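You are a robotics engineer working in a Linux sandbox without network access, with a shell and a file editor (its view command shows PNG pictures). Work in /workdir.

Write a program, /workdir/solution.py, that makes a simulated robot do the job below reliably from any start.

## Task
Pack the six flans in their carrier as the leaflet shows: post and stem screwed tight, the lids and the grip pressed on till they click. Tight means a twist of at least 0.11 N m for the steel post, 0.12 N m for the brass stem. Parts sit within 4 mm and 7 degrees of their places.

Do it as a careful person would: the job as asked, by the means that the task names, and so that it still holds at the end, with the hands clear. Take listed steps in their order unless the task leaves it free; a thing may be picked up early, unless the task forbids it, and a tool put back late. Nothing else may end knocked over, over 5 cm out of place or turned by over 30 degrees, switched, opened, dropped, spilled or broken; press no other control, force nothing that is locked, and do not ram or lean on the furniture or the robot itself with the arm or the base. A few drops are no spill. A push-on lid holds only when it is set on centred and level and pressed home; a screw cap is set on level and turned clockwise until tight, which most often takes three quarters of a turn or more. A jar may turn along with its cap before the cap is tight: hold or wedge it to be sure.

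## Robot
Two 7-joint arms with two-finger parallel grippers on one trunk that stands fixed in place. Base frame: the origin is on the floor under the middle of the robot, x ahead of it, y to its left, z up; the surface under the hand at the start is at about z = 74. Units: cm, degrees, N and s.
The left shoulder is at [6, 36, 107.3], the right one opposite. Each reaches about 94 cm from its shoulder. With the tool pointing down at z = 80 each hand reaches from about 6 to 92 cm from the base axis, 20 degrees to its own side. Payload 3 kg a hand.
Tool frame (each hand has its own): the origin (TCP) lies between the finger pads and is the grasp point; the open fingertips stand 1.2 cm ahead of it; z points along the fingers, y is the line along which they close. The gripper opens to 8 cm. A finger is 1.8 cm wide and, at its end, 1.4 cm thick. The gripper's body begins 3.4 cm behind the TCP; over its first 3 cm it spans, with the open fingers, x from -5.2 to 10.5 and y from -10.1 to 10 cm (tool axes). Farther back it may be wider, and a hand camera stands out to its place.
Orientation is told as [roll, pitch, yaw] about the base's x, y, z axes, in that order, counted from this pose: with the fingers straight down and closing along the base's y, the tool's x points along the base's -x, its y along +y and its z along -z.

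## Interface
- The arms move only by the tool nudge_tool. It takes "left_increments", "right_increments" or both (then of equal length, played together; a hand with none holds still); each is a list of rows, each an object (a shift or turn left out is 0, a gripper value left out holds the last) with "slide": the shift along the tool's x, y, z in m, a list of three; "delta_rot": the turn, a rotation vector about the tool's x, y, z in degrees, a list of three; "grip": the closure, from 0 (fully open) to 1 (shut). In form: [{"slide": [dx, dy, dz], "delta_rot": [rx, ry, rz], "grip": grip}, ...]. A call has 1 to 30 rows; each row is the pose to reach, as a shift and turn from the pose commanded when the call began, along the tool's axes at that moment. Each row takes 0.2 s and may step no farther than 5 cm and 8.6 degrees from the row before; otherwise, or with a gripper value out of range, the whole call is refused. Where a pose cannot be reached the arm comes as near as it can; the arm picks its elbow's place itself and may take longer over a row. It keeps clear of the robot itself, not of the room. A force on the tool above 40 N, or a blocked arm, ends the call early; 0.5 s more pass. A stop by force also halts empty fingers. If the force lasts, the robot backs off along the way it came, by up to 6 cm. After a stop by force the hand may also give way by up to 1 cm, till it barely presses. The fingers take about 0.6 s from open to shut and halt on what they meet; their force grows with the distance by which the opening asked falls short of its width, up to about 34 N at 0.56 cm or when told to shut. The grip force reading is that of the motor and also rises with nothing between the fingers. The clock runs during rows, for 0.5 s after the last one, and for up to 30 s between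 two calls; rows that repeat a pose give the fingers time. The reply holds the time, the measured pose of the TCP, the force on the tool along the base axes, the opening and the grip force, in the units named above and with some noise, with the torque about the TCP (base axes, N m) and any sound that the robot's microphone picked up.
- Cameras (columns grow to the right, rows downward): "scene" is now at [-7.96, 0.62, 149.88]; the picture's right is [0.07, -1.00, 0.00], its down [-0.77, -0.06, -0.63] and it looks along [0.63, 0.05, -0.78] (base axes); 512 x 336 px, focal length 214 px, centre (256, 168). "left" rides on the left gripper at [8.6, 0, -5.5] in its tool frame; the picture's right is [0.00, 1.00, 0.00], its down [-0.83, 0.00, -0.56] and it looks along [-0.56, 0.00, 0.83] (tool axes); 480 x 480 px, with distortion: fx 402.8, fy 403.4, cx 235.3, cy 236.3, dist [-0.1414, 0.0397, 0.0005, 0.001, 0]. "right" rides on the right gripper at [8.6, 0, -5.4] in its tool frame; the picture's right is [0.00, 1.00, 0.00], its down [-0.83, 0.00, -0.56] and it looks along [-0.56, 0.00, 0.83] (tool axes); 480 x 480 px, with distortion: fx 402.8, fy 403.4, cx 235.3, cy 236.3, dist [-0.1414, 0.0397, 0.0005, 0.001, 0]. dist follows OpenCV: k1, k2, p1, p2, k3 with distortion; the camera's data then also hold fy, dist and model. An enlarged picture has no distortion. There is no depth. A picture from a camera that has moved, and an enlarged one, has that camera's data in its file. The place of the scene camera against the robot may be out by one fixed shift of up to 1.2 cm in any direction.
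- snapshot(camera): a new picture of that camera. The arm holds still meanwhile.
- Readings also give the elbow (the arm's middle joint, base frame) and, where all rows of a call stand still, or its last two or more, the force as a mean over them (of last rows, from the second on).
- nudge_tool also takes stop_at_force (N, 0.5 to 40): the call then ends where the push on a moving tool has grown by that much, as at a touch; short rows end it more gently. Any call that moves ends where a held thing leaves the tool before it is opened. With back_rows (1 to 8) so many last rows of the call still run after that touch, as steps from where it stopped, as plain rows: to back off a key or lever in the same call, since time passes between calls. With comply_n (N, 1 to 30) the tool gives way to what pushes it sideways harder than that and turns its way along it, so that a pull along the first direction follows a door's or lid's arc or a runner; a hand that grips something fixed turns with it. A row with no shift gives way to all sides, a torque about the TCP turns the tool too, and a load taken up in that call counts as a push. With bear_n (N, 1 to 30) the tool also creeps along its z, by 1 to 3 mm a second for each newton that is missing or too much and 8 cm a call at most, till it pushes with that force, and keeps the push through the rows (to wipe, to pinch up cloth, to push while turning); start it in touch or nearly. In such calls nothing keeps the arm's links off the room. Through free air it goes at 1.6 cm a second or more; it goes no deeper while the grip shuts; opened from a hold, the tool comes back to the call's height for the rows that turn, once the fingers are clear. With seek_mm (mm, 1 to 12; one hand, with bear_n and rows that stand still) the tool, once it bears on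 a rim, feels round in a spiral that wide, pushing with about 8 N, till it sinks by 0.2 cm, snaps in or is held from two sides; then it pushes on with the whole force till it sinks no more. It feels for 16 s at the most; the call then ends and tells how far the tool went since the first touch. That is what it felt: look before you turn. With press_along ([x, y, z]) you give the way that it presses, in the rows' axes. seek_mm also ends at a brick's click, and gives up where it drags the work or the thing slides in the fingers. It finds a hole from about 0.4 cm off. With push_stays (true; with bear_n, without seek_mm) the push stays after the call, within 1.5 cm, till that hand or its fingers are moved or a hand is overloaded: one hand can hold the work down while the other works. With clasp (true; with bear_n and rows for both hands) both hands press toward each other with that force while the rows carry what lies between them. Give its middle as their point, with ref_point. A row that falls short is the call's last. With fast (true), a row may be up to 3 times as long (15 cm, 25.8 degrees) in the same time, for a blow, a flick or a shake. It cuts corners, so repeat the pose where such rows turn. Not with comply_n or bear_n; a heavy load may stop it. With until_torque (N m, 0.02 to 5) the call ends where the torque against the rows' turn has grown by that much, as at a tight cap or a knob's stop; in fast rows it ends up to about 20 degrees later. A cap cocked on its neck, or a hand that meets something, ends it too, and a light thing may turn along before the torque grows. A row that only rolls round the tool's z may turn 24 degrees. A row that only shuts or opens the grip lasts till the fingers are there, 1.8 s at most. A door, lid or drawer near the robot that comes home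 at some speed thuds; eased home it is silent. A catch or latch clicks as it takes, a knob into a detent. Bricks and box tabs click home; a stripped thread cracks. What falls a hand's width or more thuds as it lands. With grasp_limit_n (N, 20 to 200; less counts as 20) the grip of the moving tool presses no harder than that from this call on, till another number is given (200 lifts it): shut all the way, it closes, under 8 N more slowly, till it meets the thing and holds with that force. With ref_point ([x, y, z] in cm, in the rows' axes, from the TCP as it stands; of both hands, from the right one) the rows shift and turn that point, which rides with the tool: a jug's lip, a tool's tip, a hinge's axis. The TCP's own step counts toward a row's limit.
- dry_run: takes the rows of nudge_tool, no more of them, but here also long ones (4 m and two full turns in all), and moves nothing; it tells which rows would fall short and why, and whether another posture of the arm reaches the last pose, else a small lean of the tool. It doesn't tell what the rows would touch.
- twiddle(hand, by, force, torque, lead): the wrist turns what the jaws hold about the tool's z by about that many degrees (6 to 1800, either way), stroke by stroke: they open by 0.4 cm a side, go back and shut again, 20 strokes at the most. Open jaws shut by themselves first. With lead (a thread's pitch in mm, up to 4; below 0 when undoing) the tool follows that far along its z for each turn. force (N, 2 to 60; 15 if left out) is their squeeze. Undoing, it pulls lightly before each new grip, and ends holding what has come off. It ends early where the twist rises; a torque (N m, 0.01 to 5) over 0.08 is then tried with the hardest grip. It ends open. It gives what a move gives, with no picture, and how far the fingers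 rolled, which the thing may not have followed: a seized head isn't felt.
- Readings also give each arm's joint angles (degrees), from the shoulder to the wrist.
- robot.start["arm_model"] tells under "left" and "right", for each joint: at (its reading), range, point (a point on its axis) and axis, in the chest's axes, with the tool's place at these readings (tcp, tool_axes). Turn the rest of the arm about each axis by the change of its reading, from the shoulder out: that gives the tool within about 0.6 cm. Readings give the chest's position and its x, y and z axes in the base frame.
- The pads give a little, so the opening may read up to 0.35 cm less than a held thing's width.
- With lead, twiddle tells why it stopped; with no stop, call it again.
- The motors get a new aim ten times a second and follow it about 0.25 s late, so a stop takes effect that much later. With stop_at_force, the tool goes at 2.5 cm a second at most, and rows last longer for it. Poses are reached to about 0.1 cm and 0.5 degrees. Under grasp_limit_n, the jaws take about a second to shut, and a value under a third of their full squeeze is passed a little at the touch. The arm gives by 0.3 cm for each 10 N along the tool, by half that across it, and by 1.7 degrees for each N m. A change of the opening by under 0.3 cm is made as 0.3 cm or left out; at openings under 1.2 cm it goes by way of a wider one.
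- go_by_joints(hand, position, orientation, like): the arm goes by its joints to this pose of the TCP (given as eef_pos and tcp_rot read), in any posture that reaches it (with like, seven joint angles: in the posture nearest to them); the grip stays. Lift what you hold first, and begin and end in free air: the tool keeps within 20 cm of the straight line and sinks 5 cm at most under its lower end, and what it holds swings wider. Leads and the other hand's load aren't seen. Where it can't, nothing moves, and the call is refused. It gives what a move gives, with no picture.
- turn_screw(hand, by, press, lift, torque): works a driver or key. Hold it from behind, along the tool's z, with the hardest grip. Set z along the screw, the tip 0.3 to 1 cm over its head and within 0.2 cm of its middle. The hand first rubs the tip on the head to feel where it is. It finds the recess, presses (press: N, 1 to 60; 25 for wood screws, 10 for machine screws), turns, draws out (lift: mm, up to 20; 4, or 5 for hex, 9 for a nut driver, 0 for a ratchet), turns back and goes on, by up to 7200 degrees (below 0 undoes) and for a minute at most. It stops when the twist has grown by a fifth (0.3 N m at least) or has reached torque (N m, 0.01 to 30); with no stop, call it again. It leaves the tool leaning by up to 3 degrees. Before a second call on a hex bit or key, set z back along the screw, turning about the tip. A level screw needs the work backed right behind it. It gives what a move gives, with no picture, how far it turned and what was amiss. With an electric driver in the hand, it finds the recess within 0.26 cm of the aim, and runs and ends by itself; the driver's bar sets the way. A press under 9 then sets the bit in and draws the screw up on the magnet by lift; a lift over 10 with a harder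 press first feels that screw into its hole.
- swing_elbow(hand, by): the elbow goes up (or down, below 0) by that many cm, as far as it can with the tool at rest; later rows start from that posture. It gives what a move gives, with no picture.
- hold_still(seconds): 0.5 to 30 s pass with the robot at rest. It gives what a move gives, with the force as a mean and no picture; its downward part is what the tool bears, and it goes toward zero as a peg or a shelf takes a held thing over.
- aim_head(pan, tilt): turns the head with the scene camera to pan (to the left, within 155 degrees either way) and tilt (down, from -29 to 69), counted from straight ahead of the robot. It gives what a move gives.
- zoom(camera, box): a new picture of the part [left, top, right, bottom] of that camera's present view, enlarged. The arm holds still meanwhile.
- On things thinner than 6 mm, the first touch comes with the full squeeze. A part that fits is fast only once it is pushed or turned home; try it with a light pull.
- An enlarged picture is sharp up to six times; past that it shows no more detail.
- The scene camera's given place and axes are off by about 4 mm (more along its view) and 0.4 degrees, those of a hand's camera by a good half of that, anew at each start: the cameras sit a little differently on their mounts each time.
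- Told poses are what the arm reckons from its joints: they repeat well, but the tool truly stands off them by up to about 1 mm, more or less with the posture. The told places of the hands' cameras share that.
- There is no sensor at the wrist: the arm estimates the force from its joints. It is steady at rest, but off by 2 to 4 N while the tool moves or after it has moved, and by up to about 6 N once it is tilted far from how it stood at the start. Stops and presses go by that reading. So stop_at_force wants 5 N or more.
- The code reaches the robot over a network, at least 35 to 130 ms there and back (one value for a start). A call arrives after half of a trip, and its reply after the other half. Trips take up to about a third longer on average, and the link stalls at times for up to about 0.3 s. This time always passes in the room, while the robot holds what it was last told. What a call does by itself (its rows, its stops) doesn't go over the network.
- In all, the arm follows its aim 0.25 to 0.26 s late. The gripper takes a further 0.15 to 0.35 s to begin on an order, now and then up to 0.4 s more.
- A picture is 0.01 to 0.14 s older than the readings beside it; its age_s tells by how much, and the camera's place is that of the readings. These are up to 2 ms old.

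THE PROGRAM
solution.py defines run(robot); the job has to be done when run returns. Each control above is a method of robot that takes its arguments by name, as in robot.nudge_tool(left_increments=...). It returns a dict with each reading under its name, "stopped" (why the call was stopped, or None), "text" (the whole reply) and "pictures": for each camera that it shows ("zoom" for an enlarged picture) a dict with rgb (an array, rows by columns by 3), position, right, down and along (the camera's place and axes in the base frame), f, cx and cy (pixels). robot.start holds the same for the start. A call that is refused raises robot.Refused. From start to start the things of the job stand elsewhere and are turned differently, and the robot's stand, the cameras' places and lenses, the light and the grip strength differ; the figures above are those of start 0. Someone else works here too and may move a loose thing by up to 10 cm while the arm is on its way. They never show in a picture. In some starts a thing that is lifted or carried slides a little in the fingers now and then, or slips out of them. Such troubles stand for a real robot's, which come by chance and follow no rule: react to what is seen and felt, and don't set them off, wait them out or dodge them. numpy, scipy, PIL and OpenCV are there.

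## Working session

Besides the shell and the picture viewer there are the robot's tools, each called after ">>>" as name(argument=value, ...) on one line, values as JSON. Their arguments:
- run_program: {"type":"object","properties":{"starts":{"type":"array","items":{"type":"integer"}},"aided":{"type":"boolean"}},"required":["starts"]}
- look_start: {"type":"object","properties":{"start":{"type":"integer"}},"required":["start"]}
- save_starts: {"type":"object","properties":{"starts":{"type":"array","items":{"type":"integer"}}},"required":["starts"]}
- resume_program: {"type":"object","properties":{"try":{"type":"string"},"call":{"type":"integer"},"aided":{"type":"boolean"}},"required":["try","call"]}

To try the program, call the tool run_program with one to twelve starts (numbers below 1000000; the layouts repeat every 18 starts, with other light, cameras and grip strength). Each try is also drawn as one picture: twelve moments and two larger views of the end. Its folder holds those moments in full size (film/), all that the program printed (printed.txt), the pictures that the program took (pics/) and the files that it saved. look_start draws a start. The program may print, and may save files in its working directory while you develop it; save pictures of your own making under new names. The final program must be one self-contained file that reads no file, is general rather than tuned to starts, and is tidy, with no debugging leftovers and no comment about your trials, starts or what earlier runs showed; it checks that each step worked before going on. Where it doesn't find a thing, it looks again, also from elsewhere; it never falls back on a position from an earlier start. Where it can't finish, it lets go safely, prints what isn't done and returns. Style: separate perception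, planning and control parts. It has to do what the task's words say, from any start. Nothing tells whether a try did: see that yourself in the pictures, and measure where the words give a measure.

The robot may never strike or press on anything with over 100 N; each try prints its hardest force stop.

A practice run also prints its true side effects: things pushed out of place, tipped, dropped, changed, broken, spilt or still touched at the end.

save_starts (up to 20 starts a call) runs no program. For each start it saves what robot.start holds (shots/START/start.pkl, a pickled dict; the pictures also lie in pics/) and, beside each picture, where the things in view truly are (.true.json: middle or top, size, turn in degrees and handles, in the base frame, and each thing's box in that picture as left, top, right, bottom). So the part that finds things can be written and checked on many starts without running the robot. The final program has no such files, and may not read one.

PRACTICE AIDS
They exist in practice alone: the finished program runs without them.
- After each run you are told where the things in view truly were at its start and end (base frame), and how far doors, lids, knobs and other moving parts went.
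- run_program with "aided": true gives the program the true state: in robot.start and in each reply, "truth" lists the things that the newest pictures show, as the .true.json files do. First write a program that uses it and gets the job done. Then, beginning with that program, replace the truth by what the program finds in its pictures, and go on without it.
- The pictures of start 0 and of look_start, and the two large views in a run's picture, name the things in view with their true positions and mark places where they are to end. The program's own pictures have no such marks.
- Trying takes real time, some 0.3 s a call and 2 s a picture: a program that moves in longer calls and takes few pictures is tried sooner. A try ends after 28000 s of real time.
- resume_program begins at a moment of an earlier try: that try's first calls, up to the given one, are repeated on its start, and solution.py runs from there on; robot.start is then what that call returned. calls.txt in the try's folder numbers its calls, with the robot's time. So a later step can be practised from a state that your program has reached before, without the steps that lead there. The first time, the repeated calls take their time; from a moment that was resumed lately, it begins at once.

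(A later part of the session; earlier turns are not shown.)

```bash
cd /workdir && ls && wc -l src/* && cat build.sh && cat src/a_head.py src/b_parts.py
```

```text
build.sh
dev
pics
runs
shots
solution.py
src
src_v1
src_v2
start0
  102 src/a_head.py
  265 src/b_parts.py
  468 src/c_see.py
  347 src/d_plan.py
  195 src/e_ctrl.py
  459 src/f_job.py
 1836 total
#!/bin/sh
cd /workdir; cat src/a_head.py src/b_parts.py src/c_see.py src/d_plan.py src/e_ctrl.py src/f_job.py > dev/sol.py
if [ "$1" = final ]; then grep -v '#DBG' dev/sol.py > solution.py; else cat dev/sol.py dev/log.py $1 > solution.py; fi
python -c "import ast;ast.parse(open('solution.py').read())"
"""Packs six flans into their two-tier carrier.

The order is the leaflet's: three moulds, three lids, steel post, upper tier,
three moulds, three lids, brass stem, wooden grip.

The file has five parts: geometry, perception (finding things in pictures),
planning (where the hands go), control (moving and feeling) and the job itself.
Lengths are in cm, angles in degrees, forces in N and twists in N m.
"""
import re
from dataclasses import dataclass, field, replace
from functools import cached_property

import cv2
import numpy as np
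from scipy import ndimage
from scipy.optimize import least_squares
from scipy.spatial.transform import Rotation

# ---------------------------------------------------------------------------
# Geometry
# ---------------------------------------------------------------------------

TABLE = 74.0
UP = np.array([0.0, 0.0, 1.0])


def turn(vector):
    """The rotation matrix of a rotation vector."""
    return Rotation.from_rotvec(vector, degrees=True).as_matrix()


def heading(angle):
    """The level unit vector at this angle (or these angles) from the x axis."""
    angle = np.radians(angle)
    return np.stack([np.cos(angle), np.sin(angle), np.zeros_like(angle)], axis=-1)


def bearing(vector):
    """The angle of a vector from the x axis, seen from above."""
    return float(np.degrees(np.arctan2(vector[1], vector[0])))


def wrap(angle, period=360.0):
    """The equivalent angle nearest to zero."""
    return (angle + period / 2) % period - period / 2


def apart(a, b):
    """The level distance between two points."""
    return float(np.hypot(a[0] - b[0], a[1] - b[1]))


@dataclass
class Pose:
    """A frame: its origin and its axes (as columns). A thing's origin is its foot."""
    origin: np.ndarray
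    axes: np.ndarray = field(default_factory=lambda: np.eye(3))

    @staticmethod
    def upright(place, z, yaw=0.0):
        return Pose(np.array([place[0], place[1], z], float), turn(yaw * UP))

    def __matmul__(self, other):
        return Pose(self.apply(other.origin), self.axes @ other.axes)

    def apply(self, points):
        return np.asarray(points, float) @ self.axes.T + self.origin

    def inverse(self):
        return Pose(-self.axes.T @ self.origin, self.axes.T)

    def shifted(self, shift):
        return Pose(self.origin + shift, self.axes)

    def at_height(self, z):
        return self.shifted((z - self.z) * UP)

    @property
    def z(self):
        return float(self.origin[2])

    @property
    def yaw(self):
        return wrap(bearing(self.axes[:, 1]) - 90)

    @property
    def tilt(self):
        return float(np.degrees(np.arccos(np.clip(self.axes[2, 2], -1, 1))))


def turned(*profile, sides=72):
    """Points on a solid of revolution (or a prism), from (radius, height) pairs."""
    around = heading(np.arange(sides) * 360 / sides)
    return np.vstack([radius * around + height * UP for radius, height in profile])


def lattice(xs, ys, zs):
    """All points with these coordinates."""
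    return np.stack(np.meshgrid(xs, ys, zs), axis=-1).reshape(-1, 3).astype(float)


# ---------------------------------------------------------------------------
# The parts of the carrier
# ---------------------------------------------------------------------------

@dataclass(eq=False)
class Shape:
    """A convex shape, and the mix of log colours that is higher inside it than around it."""
    points: np.ndarray
    colour: tuple = None
    contrast: float = None

    def at(self, offset):
        return replace(self, points=self.points + offset)


@dataclass(eq=False)
class Part:
    """A kind of part. Heights count from its foot."""
    name: str
    shape: Shape
    redness: tuple      # range of log(red / green) inside the shape
    yellowness: tuple   # range of log(green / blue)
    solids: tuple       # (radius, height) of the cylinders that enclose it
    grasp: float        # height at which the pads take it
    width: float        # its width there
    opening: float      # opening of the fingers on their way round it
    entry: float        # how far above its place it begins to meet its seat
    gap: float          # how far above its place it may rest before it is pressed or screwed home
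    symmetry: int = 10  # step between the turns that are as good as each other
    squeeze: float = 200.0
    waist: tuple = None     # height and width at which it is taken when it lies, if not as when it stands

    @property
    def radius(self):
        return self.solids[0][0]

    @property
    def height(self):
        return max(height for _, height in self.solids)

    @cached_property
    def body(self):
        """Points on the edges and the underside of the cylinders that enclose it."""
        return turned((self.radius / 3, 0.0), (self.radius / 1.5, 0.0), (self.radius, 0.0), *self.solids, sides=16)


@dataclass(eq=False)
class Slot:
    """The place of a part's foot, in the frame of the base or of the tier on its post."""
    part: Part
    offset: np.ndarray
    on_tier: bool = False


LEAFLET_SLOPE = np.array([np.sin(np.radians(30)), 0.0, np.cos(np.radians(30))])
LEAFLET_WIDTH, LEAFLET_HEIGHT = 42.0, 30.0
LEAFLET = Shape(np.array([up * LEAFLET_SLOPE + [0, side * LEAFLET_WIDTH / 2, 0]
                          for up in (0, LEAFLET_HEIGHT) for side in (-1, 1)]), (1.5, 0, -0.5), 0.2)
HOLDER = Shape(lattice([-5.55, 5.55], [-2.38, 2.38], [0, 2.0]), (2, -1, -2), 0.35)
SOCKET = np.array([3.2, 0.0, 0.5])
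DISC = Shape(turned((8.88, 0.0), (8.88, 0.4)), (1, -1, 0), 0.4)
HUB_HOLE = Shape(turned((0.45, 2.4)), (-1, 0, 0), 0.2)
RING = (Shape(turned((2.46, 1.37)), (-1, 0, 0), 0.2), Shape(turned((2.86, 1.37)), (1, 0, 0), 0.2))
RING_PLACES = 5.67 * heading(np.array([0.0, 120.0, 240.0]))
HUB_FLATS = 22.5 + 45 * np.arange(8)
FEET = 0.8

MOULD = Part("flan mould", Shape(turned((2.66, 4.62)), (1, 0, -1), 0.3),
             redness=(0.3, 1.25), yellowness=(0.5, 3.0), solids=((2.85, 4.6),),
             grasp=3.6, width=5.6, opening=8.0, entry=1.2, gap=0.4, squeeze=20.0)
LID = Part("lid", Shape(turned((3.22, 0.0), (3.22, 0.87)), (0.7, 0.9, -0.6), 0.17),
           redness=(-0.2, 0.35), yellowness=(-0.2, 0.5), solids=((3.2, 0.87), (0.8, 2.3)),
           grasp=2.22, width=1.5, opening=4.0, entry=0.6, gap=0.42, waist=(0.45, 6.4))
POST = Part("steel post", Shape(turned((0.84, 0.0), (0.84, 6.8))),
            redness=(-1.0, 1.0), yellowness=(-1.0, 1.0), solids=((0.95, 6.8), (0.4, 10.3)),
            grasp=7.0, width=1.6, opening=3.6, entry=1.2, gap=0.85, symmetry=60, waist=(5.6, 1.7))
TIER = Part("upper tier", DISC,
            redness=(0.8, 4.0), yellowness=(-0.5, 0.7), solids=((8.9, 1.55), (1.2, 2.4)),
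            grasp=2.85, width=2.3, opening=4.0, entry=3.5, gap=0.4, symmetry=120)
STEM = Part("brass stem", Shape(turned((0.924, 1.5), (0.924, 6.2), sides=6), (0.5, 0.5, -1), 0.3),
            redness=(0.0, 0.85), yellowness=(0.5, 3.0), solids=((0.95, 6.2), (0.4, 7.3)),
            grasp=5.5, width=1.6, opening=3.6, entry=1.1, gap=0.8, symmetry=60, waist=(5.0, 1.7))
GRIP = Part("wooden grip",
            Shape(turned((1.3, 0.0), (1.62, 0.8), (1.78, 2.1), (1.6, 2.7), (0.9, 3.2)), (1, -1, 0), 0.25),
            redness=(0.3, 1.15), yellowness=(0.2, 1.1), solids=((1.8, 3.2),),
            grasp=2.1, width=3.55, opening=5.6, entry=1.1, gap=0.7)

PARTS = (TIER, MOULD, LID, GRIP, STEM, POST)
SCREWED = (POST, STEM)
PRESSED = (LID, GRIP)

# For parts that have fallen: the outline of the bulk, and marks that tell the top from the foot.
ALL_ROUND = {
    MOULD: [Shape(turned((2.2, 0.0), (2.78, 4.6))), MOULD.shape],
    LID: [LID.shape, Shape(turned((0.75, 2.3)))],
    POST: [POST.shape, Shape(turned((0.4, 6.8), (0.4, 10.3)))],
    TIER: [DISC, HUB_HOLE],
    STEM: [Shape(turned((0.84, 0.0), (0.84, 6.2))), Shape(turned((0.4, 6.2), (0.4, 7.3)))],
    GRIP: [GRIP.shape],
}

TIER_SLOT = Slot(TIER, 8.4 * UP)
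STEPS = ([Slot(MOULD, ring + 1.2 * UP) for ring in RING_PLACES],
         [Slot(LID, ring + 5.2 * UP) for ring in RING_PLACES],
         [Slot(POST, 1.6 * UP)],
         [TIER_SLOT],
         [Slot(MOULD, ring + 0.4 * UP, on_tier=True) for ring in RING_PLACES],
         [Slot(LID, ring + 4.4 * UP, on_tier=True) for ring in RING_PLACES],
         [Slot(STEM, 2.4 * UP, on_tier=True)],
         [Slot(GRIP, 8.6 * UP, on_tier=True)])
SLOTS = [slot for step in STEPS for slot in step]


@dataclass(eq=False)
class Thing:
    """A loose part. Unless it has fallen, it stands on the table or in the holder."""
    part: Part
    pose: Pose
    fallen: bool = False

    def solids(self):
        """Upright cylinders (x, y, radius, top) that enclose it."""
        lean = np.sin(np.radians(self.pose.tilt))
        shares = np.linspace(0, 1, 6) if self.fallen else [1]
        return [(x, y, radius, z + lean * radius) for radius, height in self.part.solids
                for x, y, z in self.pose.apply(np.outer(shares, height * UP))]


@dataclass
class World:
    """What is known of the table."""
    leaflet: Pose = None
    holder: Pose = None
    base: Pose = None
    tier: Pose = None   # set once the tier is on the post
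    loose: list = field(default_factory=list)
    packed: list = field(default_factory=list)
    tight: list = field(default_factory=list)
    racked: list = field(default_factory=lambda: list(SCREWED))     # the parts that stand in the holder

    @property
    def deck(self):
        """The level of the carrier that is being filled."""
        return self.tier or self.base

    @property
    def skew(self):
        """How far the tier's rings are turned from those of the base."""
        return wrap(self.tier.yaw - self.base.yaw, 120)

    def open_slots(self):
        """The slots that are left of the leaflet's present step."""
        left = ([slot for slot in step if slot not in self.packed] for step in STEPS)
        return next((slots for slots in left if slots), [])

    def things(self, part):
        return [thing for thing in self.loose if thing.part is part]

    def missing(self, part):
        """How many such parts are neither packed nor found."""
        return sum(slot.part is part and slot not in self.packed for slot in SLOTS) - len(self.things(part))

    def forget(self, thing):
        """Drops a thing that wasn't found. Those in the holder are only ever found together."""
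        self.loose = [other for other in self.loose
                      if other is not thing and not (thing.part in self.racked and other.part in self.racked)]

    def take(self, thing):
        self.loose.remove(thing)
        self.racked = [part for part in self.racked if part is not thing.part]

    def pack(self, slot):
        self.packed.append(slot)
        if slot is TIER_SLOT:
            self.tier = self.home(slot)

    def set_deck(self, deck):
        if self.tier:
            self.tier, self.base = deck, Pose.upright(deck.origin, TABLE, self.base.yaw)
        else:
            self.base = deck

    def set_holder(self, holder):
        """Notes the holder, with the parts that still stand in its sockets."""
        self.holder = holder
        for part in self.racked:
            if self.missing(part):
                self.loose.append(Thing(part, holder))
            self.things(part)[0].pose = self.socket(part)

    def socket(self, part):
        return self.holder @ Pose(SOCKET if part is STEM else SOCKET * [-1, 1, 1])

    def home(self, slot):
        deck = self.tier if slot.on_tier else self.base
        place = deck.apply(slot.offset)
        return Pose.upright(place, place[2], deck.yaw)

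    def carrier_solids(self):
        """Upright cylinders (x, y, radius, top) that enclose the carrier as it stands."""
        x, y, z = self.base.origin
        solids = [(x, y, 8.9, z + 1.2), (x, y, 0.4, z + 2.8)]
        solids += [(x, y, 2.9, z + 2.2) for x, y, z in self.base.apply(RING_PLACES)]
        return solids + [solid for slot in self.packed for solid in Thing(slot.part, self.home(slot)).solids()]

    def obstacles(self, without=None):
        solids = self.carrier_solids()
        solids += [solid for thing in self.loose if thing is not without for solid in thing.solids()]
        if self.holder:
            solids += [(x, y, 3.2, z) for x, y, z in self.holder.apply(lattice([-3.2, 0, 3.2], [0], [2.0]))]
        return Obstacles(np.array(solids), self.leaflet)

    def in_plain_sight(self, camera, point, margin=0.0):
        """Whether neither the leaflet nor the carrier stands between the two."""
        ray = point + np.linspace(0, 1, 150)[:, None] * (camera - point)
        solids = self.carrier_solids() if self.base else np.zeros((0, 4))
        return Obstacles(np.array(solids), self.leaflet).clearance(ray) > margin


@dataclass
class Obstacles:
    """The table, the leaflet with its stand, and upright cylinders."""
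    cylinders: np.ndarray
    leaflet: Pose

    def gaps(self, points):
        """The gap to each obstacle. Heights are better known than places, so they count more."""
        x, y, radius, top = self.cylinders.T
        beside = np.hypot(points[:, :1] - x, points[:, 1:2] - y) - radius
        to_cylinders = np.maximum(beside, 2.5 * (points[:, 2:] - top)).min(axis=0)
        local = self.leaflet.inverse().apply(points)
        to_leaflet = np.max([local @ np.cross(LEAFLET_SLOPE, [0, 1, 0]),
                             np.abs(local[:, 1]) - LEAFLET_WIDTH / 2,
                             local[:, 2] - LEAFLET_HEIGHT * LEAFLET_SLOPE[2]], axis=0).min()
        return np.append(to_cylinders, [to_leaflet - 0.5, 2.5 * (points[:, 2].min() - TABLE)])

    def floor(self, places):
        """The height of whatever is under each of these places."""
        x, y, radius, top = self.cylinders.T
        return np.where(np.hypot(places[..., :1] - x, places[..., 1:2] - y) < radius, top, TABLE).max(axis=-1)

    def room(self, place):
        """How far a place on the table is from the nearest thing."""
        return float(self.gaps(np.array([[place[0], place[1], TABLE]]))[:-1].min())

    def clearance(self, points):
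        return float(self.gaps(points).min())


class Mishap(Exception):
    """A step went otherwise than planned."""


class Slip(Mishap):
    """The load left the fingers."""


class Shortfall(Mishap):
    """The arm doesn't reach a pose from its present posture."""


class DeadEnd(Exception):
    """The job can't be finished."""
```

```bash
cd /workdir && cat src/c_see.py
```

```text
# ---------------------------------------------------------------------------
# Perception: outlines in pictures
# ---------------------------------------------------------------------------

class View:
    """A picture with its camera. The correction is a shift and a turn in camera axes."""

    def __init__(self, picture, correction):
        self.picture = picture
        told = np.array([picture["right"], picture["down"], picture["along"]], float).T
        self.position = np.asarray(picture["position"], float) + told @ correction[:3]
        self.axes = told @ turn(correction[3:])
        self.focal = np.array([picture["f"], picture.get("fy", picture["f"])])
        self.centre = np.array([picture["cx"], picture["cy"]]) - 0.5
        self.distortion = picture.get("dist", np.zeros(5))
        self.size = np.array(np.shape(picture["rgb"])[1::-1])
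        self.channels = {}
        self.clear = np.pad(np.ones(self.size[::-1] - 6, np.uint8), 3)

    def slopes(self, points):
        local = (np.asarray(points, float) - self.position) @ self.axes
        return np.clip(local[..., :2] / np.maximum(local[..., 2:], 0.5), -9, 9)

    def project(self, points):
        x, y = np.moveaxis(self.slopes(points), -1, 0)
        k1, k2, p1, p2, k3 = self.distortion
        rr = x * x + y * y
        gain = 1 + rr * (k1 + rr * (k2 + rr * k3))
        bent = np.stack([x * gain + 2 * p1 * x * y + p2 * (rr + 2 * x * x),
                         y * gain + 2 * p2 * x * y + p1 * (rr + 2 * y * y)], axis=-1)
        return bent * self.focal + self.centre

    def pixel_size(self, point):
        return max(5.0, float((point - self.position) @ self.axes[:, 2])) / self.focal[0]

    def ignore(self, points):
        """Leaves out of account what lies on and within the outline of these points."""
        hull = cv2.convexHull(np.clip(self.project(points), -5000, 5000).astype(np.int32))
        cv2.fillConvexPoly(self.clear, hull, 0)
        cv2.polylines(self.clear, [hull], True, 0, thickness=10)

    def shows(self, pixels):
        column, row = np.moveaxis(np.clip(pixels + 0.5, 0, self.size - 1).astype(int), -1, 0)
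        return self.clear[row, column]

    @cached_property
    def log_colour(self):
        """Logarithms of the colours: their differences hardly depend on the light."""
        rgb = np.asarray(self.picture["rgb"], np.float32)
        return np.log(cv2.GaussianBlur(rgb, (0, 0), 0.7) + 12)

    @cached_property
    def edge_distances(self):
        """For each of twelve directions, how far each pixel is from an edge of any colour that faces that way."""
        dx, dy = (cv2.Sobel(self.log_colour, -1, *order) for order in ((1, 0), (0, 1)))
        doubled = np.sum((dx + 1j * dy) ** 2, axis=-1)
        gradient = 1000 * np.sqrt(doubled)
        grain = max(2.2 * np.median(np.abs(gradient)), 100)
        edges = cv2.Canny(gradient.real.astype(np.int16), gradient.imag.astype(np.int16),
                          grain, 2 * grain, L2gradient=True) > 0
        facing = [np.abs(wrap(np.angle(gradient, deg=True) - way, 180)) < 15 for way in range(0, 180, 15)]
        return np.array([ndimage.distance_transform_edt(~(edges & fits)) for fits in facing], np.float32)

    def channel(self, colour, blur=0.0):
        key = (colour, round(blur, 1))
        if key not in self.channels:
            image = self.log_colour @ np.array(colour, np.float32)
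            self.channels[key] = cv2.GaussianBlur(image, (0, 0), blur) if blur else image
        return self.channels[key]


@dataclass
class Fit:
    """Shapes laid on a picture, with the outline points that edges bear out."""
    pose: Pose
    in_view: np.ndarray     # for each picture and shape, the share of the outline that is in view
    support: np.ndarray     # and the share that is borne out
    points: np.ndarray
    edges: np.ndarray
    normals: np.ndarray


def sample(image, pixels):
    """The values of a one-channel image at (column, row) places."""
    return ndimage.map_coordinates(image, [pixels[..., 1], pixels[..., 0]], order=1, mode="nearest")


def outline(view, shape, pose, count):
    """Evenly spread points of a shape's outline, and their outward normals in the picture."""
    flat = view.slopes(pose.apply(shape.points))
    hull = cv2.convexHull((1000 * flat).astype(np.float32), returnPoints=False)[:, 0]
    loop = np.append(hull, hull[0])
    way = np.append(0, np.cumsum(np.linalg.norm(np.diff(flat[loop], axis=0), axis=1)))

    def along(offset):
        stations = (np.arange(count) + offset) / count * way[-1]
        return np.stack([np.interp(stations, way, c) for c in shape.points[loop].T], axis=1)

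    tangents = view.project(pose.apply(along(0.8))) - view.project(pose.apply(along(0.2)))
    normals = tangents[:, ::-1] * [1, -1]
    return along(0.5), normals / (np.linalg.norm(normals, axis=1, keepdims=True) + 1e-9)


def match(view, shapes, pose, shifts, slack):
    """For each shift of the pose, how well the outlines lie on edges, give or take slack (cm)."""
    width = max(1.5, 0.8 * slack / view.pixel_size(pose.origin))
    scores = []
    for shape in shapes:
        image = view.channel(shape.colour, 0.5 * width)
        points, normals = outline(view, shape, pose, 36)
        pixels = view.project(pose.apply(points) + shifts[..., None, :])
        drop = sample(image, pixels - width * normals) - sample(image, pixels + width * normals)
        scores.append(np.mean(np.tanh(drop / shape.contrast) * view.shows(pixels), axis=-1))
    return np.mean(scores, axis=0)


def scan(view, shapes, pose, reach, step):
    """The (score, pose) pairs within reach in x and y at which the outlines match, best first."""
    xs, ys = (np.arange(-int(r / step), int(r / step) + 1) * step for r in np.broadcast_to(reach, 2))
    shifts = lattice(xs, ys, [0]).reshape(len(ys), len(xs), 3)
    scores = match(view, shapes, pose, shifts, step)
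    peaks = (scores == ndimage.maximum_filter(scores, size=5)) & (scores > 0.12)
    order = np.argsort(-scores[peaks])[:40]
    return [(score, pose.shifted(shift)) for score, shift in zip(scores[peaks][order], shifts[peaks][order])]


def nearest_edges(view, shape, pose, reach):
    """Outline points, their normals, the best edge within reach pixels of each, and its strength."""
    points, normals = outline(view, shape, pose, 120)
    pixels = view.project(pose.apply(points))
    offsets = np.arange(-2 * int(reach + 4), 2 * int(reach + 4) + 1) / 2
    lines = pixels[:, None] + offsets[:, None] * normals[:, None]
    across = normals[:, None, ::-1] * [1, -1]
    image = view.channel(shape.colour)
    profiles = np.mean([sample(image, lines + side * across) for side in (-1, 0, 1)], axis=0)
    drops = -8 * ndimage.gaussian_filter1d(profiles, 1.5, axis=1, order=1) / shape.contrast
    crest = (drops >= ndimage.maximum_filter1d(drops, 3, axis=1)) & (np.abs(offsets) <= reach)
    merit = np.maximum(drops, 0) * crest * view.shows(lines)
    best = np.clip(np.argmax(merit * np.exp(-(offsets / reach) ** 2), axis=1), 1, len(offsets) - 2)
    rows = np.arange(len(pixels))
    before, top, after = (drops[rows, best + k] for k in (-1, 0, 1))
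    fine = np.clip((after - before) / (4 * top - 2 * before - 2 * after + 1e-9), -1, 1) / 2
    return points, normals, pixels + (offsets[best] + fine)[:, None] * normals, merit[rows, best]


def refine(views, shapes, pose, reach, shift=2.0, rise=0.001, tilt=0.01, yaw=0.01):
    """Fits outlines to the pictures' edges, starting up to reach (cm) off.

    Shift, rise, tilt and yaw tell how far the pose may be expected to change.
    Blur may swell each outline a little.
    """
    pairs = [(view, shape) for view in views for shape in shapes]
    play = np.r_[shift, shift, rise, tilt, tilt, yaw, np.full(len(pairs), 0.5)]
    values = np.zeros(len(play))

    def placed(trial):
        return Pose(pose.origin + trial[:3], turn(trial[3:6]) @ pose.axes)

    pixel = np.mean([view.pixel_size(pose.origin) for view in views])
    for span in np.geomspace(max(3.0, reach / pixel), 3.0, 5):
        found = [nearest_edges(view, shape, placed(values), span) for view, shape in pairs]
        points, normals, edges, strength = (np.array(item) for item in zip(*found))

        def misses(trial):
            pixels = [view.project(rim) for (view, _), rim in zip(pairs, placed(trial).apply(points))]
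            return (np.sum((edges - pixels) * normals, axis=-1) - trial[6:, None]).ravel()

        slope = (misses(values) - [misses(values + 0.01 * unit) for unit in np.eye(len(play))]) / 0.01
        for _ in range(4):
            miss = misses(values)
            weighted = slope * np.tanh(strength.ravel()) ** 2 / (1 + (2.5 * miss / span) ** 2) ** 2
            values = values + np.linalg.solve(weighted @ slope.T + np.diag(4 / play ** 2),
                                              weighted @ miss - 4 * values / play ** 2)
    good = (np.abs(misses(values)).reshape(strength.shape) < max(1.5, 0.08 / pixel)) & (strength > 0.5)
    in_view = np.mean([view.shows(rim) for (view, _), rim in zip(pairs, edges)], axis=1)
    return Fit(placed(values), in_view, good.mean(axis=1), points[good], edges[good], normals[good])


def best_of(fits, least):
    """The fit with the most support, if it has at least that much."""
    best = max(fits, key=lambda fit: fit.support.mean(), default=None)
    return best if best and best.support.mean() >= least else None


# ---------------------------------------------------------------------------
# Perception: the things of the job
# ---------------------------------------------------------------------------

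def has_colour_of(view, part, pose):
    rim = view.project(pose.apply(outline(view, part.shape, pose, 24)[0]))
    inside = rim.mean(axis=0) + np.multiply.outer([0.2, 0.45, 0.7], rim - rim.mean(axis=0))
    tests = (((1, -1, 0), part.redness), ((0, 1, -1), part.yellowness))
    return all(low < np.median(sample(view.channel(colour), inside)) < high for colour, (low, high) in tests)


def sightings(view, world, part, around, reach):
    """(quality, pose) for each such part that stands within reach of a pose."""
    step = 0.4 if np.max(reach) > 8 else 0.2
    found = []
    for score, pose in scan(view, [part.shape], around, reach, step):
        middle = pose.origin + part.height / 2 * UP
        if score > 0.45 and has_colour_of(view, part, pose) and world.in_plain_sight(view.position, middle):
            fit = refine([view], [part.shape], pose, 1.25 * step)
            if score + fit.support[0] > (1.0 if part in (TIER, STEM) else 1.25):
                found.append((score + fit.support[0], fit.pose))
    return found


def distinct(found, part):
    """The poses of these sightings, clearest first, without those that overlap a clearer one."""
    kept = []
    for _, pose in sorted(found, key=lambda sighting: -sighting[0]):
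        if all(apart(pose.origin, other.origin) > 1.5 * part.radius for other in kept):
            kept.append(pose)
    return kept


def find_parts(view, world, part, around, reach):
    return distinct(sightings(view, world, part, around, reach), part)


def find_leaflet(view):
    guesses = [guess for yaw in range(-24, 25, 3)
               for guess in scan(view, [LEAFLET], Pose.upright((82, 0), TABLE, yaw), (16, 26), 0.5)[:3]]
    guesses.sort(key=lambda guess: -guess[0])
    fit = best_of([refine([view], [LEAFLET], pose, 1.0, yaw=10) for _, pose in guesses[:12]], 0.3)
    return fit and fit.pose


def find_base(view, leaflet):
    """The empty base: the red disc with a steel washer, not a red hub, in its middle."""
    for disc in find_parts(view, World(leaflet), TIER, Pose.upright((62, 0), TABLE + FEET), (30, 45)):
        washer = view.project(disc.apply(turned((0.3, 0.8), (0.7, 0.8), sides=12)))
        if np.median(sample(view.channel((1, -1, 0)), washer)) < 0.7:
            return disc.at_height(TABLE)
    return None


def find_holder(world, looks):
    """The holder, from the brass stem in its socket. Its x axis points from the post to the stem."""
    shapes, fits = [HOLDER, STEM.shape.at(SOCKET)], []
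    for view, around, reach in looks:
        stems = find_parts(view, world, STEM, around.at_height(TABLE + SOCKET[2]), reach)
        for stem in [stem for stem in stems if has_room(world, STEM, stem)][:4]:
            guesses = []
            for yaw in range(0, 360, 4):
                pose = Pose.upright(stem.origin, TABLE, yaw).shifted(-SOCKET[0] * heading(yaw))
                guesses += scan(view, shapes, pose, 0.3, 0.15)[:1]
            guesses.sort(key=lambda guess: -guess[0])
            fits += [refine([view], shapes, pose, 0.3, yaw=10) for _, pose in guesses[:4]]
    fit = best_of([fit for fit in fits if fit.support[0] > 0.45], 0.4)
    return fit and fit.pose


def has_room(world, part, pose):
    """Whether a part can stand there, beside the things that are known to lie on the table."""
    return all(apart(pose.origin, thing.pose.origin) > part.radius + thing.part.radius - 0.5
               for thing in world.loose if thing.part not in SCREWED)


def find_missing(world, looks):
    """Adds to the world what it lacks, from looks given as (view, middle, reach)."""
    for part in (TIER, MOULD, LID, GRIP):
        found = [sighting for view, around, reach in looks if world.missing(part)
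                 for sighting in sightings(view, world, part, around, reach)]
        for pose in distinct(found, part):
            if world.missing(part) and has_room(world, part, pose):
                world.loose.append(Thing(part, pose))
    holder = any(world.missing(part) for part in world.racked) and find_holder(world, looks)
    if holder:
        world.set_holder(holder)


def deck_shapes(world):
    """What shows of the carrier from above: a disc, and a ring, mould or lid at each place."""
    floor = 0.0 if world.tier else FEET
    shapes = [DISC.at(floor * UP)]
    for ring in RING_PLACES:
        stack = [slot for slot in world.packed
                 if slot.on_tier == bool(world.tier) and apart(slot.offset, ring) < 1]
        if stack:
            shapes.append(stack[-1].part.shape.at(stack[-1].offset))
        else:
            shapes += [shape.at(ring + floor * UP) for shape in RING]
    return shapes


def find_deck(view, world, tilt):
    """The pose of the carrier's open level, which may have moved and turned, and may tilt so much."""
    shapes = deck_shapes(world)
    last = Pose.upright(world.deck.origin, world.deck.z, world.deck.yaw)
    guesses = [last]
    for _, pose in scan(view, shapes[:1], last, 12.0, 0.4)[:2]:
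        disc = refine([view], shapes[:1], pose, 0.5).pose
        turns = [Pose.upright(disc.origin, disc.z, last.yaw + by) for by in range(-60, 61, 3)]
        guesses.append(max(turns, key=lambda guess: match(view, shapes[1:], guess, np.zeros(3), 0.2)))
    fit = best_of([refine([view], shapes, guess, 0.5, tilt=tilt, yaw=5) for guess in guesses], 0.3)
    return fit and fit.pose.at_height(last.z)


def confirm_deck(view, world):
    """The pose of the carrier's open level, if a close view of a part of it shows it about where it was."""
    fit = refine([view], deck_shapes(world), world.deck, 0.45, shift=0.15, tilt=0.5 if world.tier else 0.01, yaw=0.5)
    print(' hover', round(fit.support.sum() / fit.in_view.sum(), 2), round(apart(fit.pose.origin, world.deck.origin), 2))  #DBG
    return fit.pose if fit.support.sum() > 0.45 * fit.in_view.sum() else None


def find_again(view, world, thing):
    """A loose thing's pose, from a hand camera's picture of the place where it was."""
    if thing.part in world.racked:
        holder = find_holder(world, [(view, world.holder @ Pose(SOCKET), 4.0)])
        return holder and holder @ world.holder.inverse() @ thing.pose
    for pose in find_parts(view, world, thing.part, thing.pose, 4.0):
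        return find_deck(view, World(tier=pose), tilt=0.01) if thing.part is TIER else pose
    return None


def find_slide(view, part, pose):
    """How far below this pose a part in the fingers shows."""
    shapes, slides = [DISC, HUB_HOLE] if part is TIER else [part.shape], np.arange(-0.4, 2.4, 0.05)
    scores = match(view, shapes, pose, -np.outer(slides, UP), 0.15) * (1 - 0.05 * np.abs(slides))
    fit = refine([view], shapes, pose.shifted(-slides[np.argmax(scores)] * UP), 0.35, shift=0.01, rise=0.3)
    return pose.z - fit.pose.z if fit.support.sum() > 0.35 else 0.0


def shows_at(view, part, pose):
    """Whether the part shows in that place."""
    fit = refine([view], [part.shape], pose, 0.5, shift=0.5, rise=0.1)
    print(' shows', fit.support.round(2), round(apart(fit.pose.origin, pose.origin), 2))  #DBG
    return fit.support[0] > 0.35 * fit.in_view[0] and apart(fit.pose.origin, pose.origin) < 0.6


def find_bare_base(view, around):
    """The empty base, in a picture of a camera that isn't calibrated yet."""
    disc = [DISC.at(FEET * UP)]
    fit = best_of([refine([view], disc, pose, 0.9, rise=0.5)
                   for _, pose in scan(view, disc, around, 12.0, 0.5)[:3]], 0.3)
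    return fit and fit.pose.at_height(TABLE)


def calibrate(pictures, base):
    """A hand camera's correction, from pictures of the base taken from several sides."""
    disc = DISC.at(FEET * UP)
    correction = np.zeros(6)
    for _ in range(3):
        views = [View(picture, correction) for picture in pictures]
        fits = [refine([view], [disc], base, 0.9, rise=0.5) for view in views]

        def misses(values):
            foot = [values[6], values[7], TABLE]
            along = [np.sum((fit.edges - View(picture, values[:6]).project(fit.points + foot)) * fit.normals, axis=1)
                     for picture, fit in zip(pictures, fits)]
            return np.concatenate([np.concatenate(along) - values[8], 12 * values[:6], 6 * values[8:]])

        solved = least_squares(misses, np.r_[correction, base.origin[:2], 0.0]).x
        correction, base = solved[:6], Pose.upright(solved[6:8], TABLE)
    if min(fit.support[0] for fit in fits) < 0.35 or max(apart(f.pose.origin, base.origin) for f in fits) > 0.15:
        return None
    return correction


# ---------------------------------------------------------------------------
# Perception: things that may have fallen, in pictures from several sides
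# ---------------------------------------------------------------------------

OUT_OF_VIEW = 1000.0


def edge_gaps(view, points, normals, order):
    """How many pixels each outline point is from an edge that runs its way."""
    pixels = view.project(points)
    ways = np.round(np.degrees(np.arctan2(normals[:, 1], normals[:, 0])) / 15) % 12
    places = np.broadcast_arrays(ways, pixels[..., 1], pixels[..., 0])
    gaps = ndimage.map_coordinates(view.edge_distances, places, order=order, mode="nearest")
    return np.where(view.shows(pixels), gaps, OUT_OF_VIEW)


def attitudes(step):
    """Axes whose z points every way, about step degrees apart."""
    for tilt in np.arange(0, 181, step):
        count = max(1, round(360 / step * np.sin(np.radians(tilt))))
        yield from turn(tilt * heading(np.arange(count) * 360 / count))


def resting_guesses(views, obstacles, part, near):
    """Poses in which a part may have come to rest near a place, likeliest first."""
    ticks, fine = np.arange(-17, 17.1, 0.7), np.arange(-27, 27.1, 0.25)
    places = lattice(ticks, ticks, [0]).reshape(len(ticks), len(ticks), 1, 3)
    floor = obstacles.floor(lattice(fine, fine, [0]).reshape(len(fine), len(fine), 3) + near)
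    guesses = []
    for axes in attitudes(15):
        pose = Pose(np.array([near[0], near[1], TABLE + 3]), axes) @ Pose(-part.height / 2 * UP)
        body = pose.apply(part.body * [0.9, 0.9, 1]) + places
        lifts = np.max(sample(floor, 4 * (body - near - fine[0])) - body[..., 2], axis=-1)
        shifts = places + lifts[..., None, None] * UP
        scores = 0
        for view in views:
            points, normals = outline(view, ALL_ROUND[part][0], pose, 20)
            gaps = edge_gaps(view, pose.apply(points) + shifts, normals, 0) * view.pixel_size(pose.origin)
            scores += np.mean(1 / (1 + (gaps / (0.4 + 0.06 * part.radius)) ** 4), axis=-1) / len(views)
        peaks = (scores == ndimage.maximum_filter(scores, size=5)) & (scores > 0.3)
        guesses += [(score, pose.shifted(shift[0])) for score, shift in zip(scores[peaks], shifts[peaks])]
    return [pose for _, pose in sorted(guesses, key=lambda guess: -guess[0])]


def snap_to_edges(views, shapes, pose):
    """Fits outlines to edges of any colour. Returns the pose, and the share of each outline that lies on them."""
    middle = Pose(shapes[0].points.mean(axis=0))
    for tolerance in (6.0, 3.0, 1.5):
        outlines = [(view, *outline(view, shape, pose, 48)) for shape in shapes for view in views]

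        def placed(values, start=pose):
            return start @ middle @ Pose(values[:3], turn([*(10 * values[3:]), 0])) @ middle.inverse()

        def gaps(values):
            trial = placed(values)
            return np.concatenate([edge_gaps(view, trial.apply(rim), normals, 1) for view, rim, normals in outlines])

        solved = least_squares(gaps, np.zeros(5), loss="arctan", f_scale=tolerance, max_nfev=12)
        pose = placed(solved.x)
    left = solved.fun.reshape(len(shapes), -1)
    return pose, np.mean(left < 1.5, axis=1) / np.maximum(np.mean(left < OUT_OF_VIEW, axis=1), 0.65)


def right_way_up(views, shapes, pose):
    """The pose or its reverse, whichever shows the marks. A mark on the underside can't be expected to."""
    def merit(fit):
        (bulk, *marks), hidden = fit[1], fit[0].tilt > 120
        return 2 * bulk + sum(max(mark, 0.35 * hidden) for mark in marks)

    reverse = pose @ Pose(2 * shapes[0].points.mean(axis=0), turn([180, 0, 0]))
    return max((snap_to_edges(views, shapes, way) for way in (pose, reverse)), key=merit)[0]


def find_fallen(views, world, part, near):
    """A part that lies or stands near a place, in any attitude and on anything."""
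    shapes = ALL_ROUND[part]
    middle = shapes[0].points.mean(axis=0)
    others = [thing.pose for thing in world.things(part)] + [world.home(s) for s in world.packed if s.part is part]

    def count_near(pose, poses):
        return sum(np.linalg.norm(pose.apply(middle) - other.apply(middle)) < 1.5 for other in poses)

    guesses = []
    for pose in resting_guesses(views, world.obstacles(), part, near)[:1000]:
        if len(guesses) < 30 and count_near(pose, guesses) < 6 and not count_near(pose, others):
            guesses.append(pose)
    fits = [snap_to_edges(views, shapes[:1], pose) for pose in guesses]
    fits = [(support[0], pose) for pose, support in fits if not count_near(pose, others)]
    support, pose = max(fits, key=lambda fit: fit[0], default=(0.0, None))
    if support < 0.62:
        print(' no', part.name, pose and pose.origin.round(1), round(support, 2))  #DBG
        return None
    pose = right_way_up(views, shapes, pose)
    print('Fallen', part.name, pose.apply(part.height / 2 * UP).round(1), round(pose.tilt), round(support, 2))  #DBG
    if pose.tilt < 6 and abs(pose.z - TABLE) < 0.5:
        return Thing(part, Pose.upright(pose.apply(middle), TABLE))
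    return Thing(part, pose, fallen=True)


def find_strays(views, world, near):
    """Adds to the world what it lacks, as far as the pictures show it."""
    for part in PARTS:
        while part not in world.racked and world.missing(part) and (thing := find_fallen(views, world, part, near)):
            world.loose.append(thing)
    find_missing(world, [(view, Pose.upright(near, TABLE), 18) for view in views])
```

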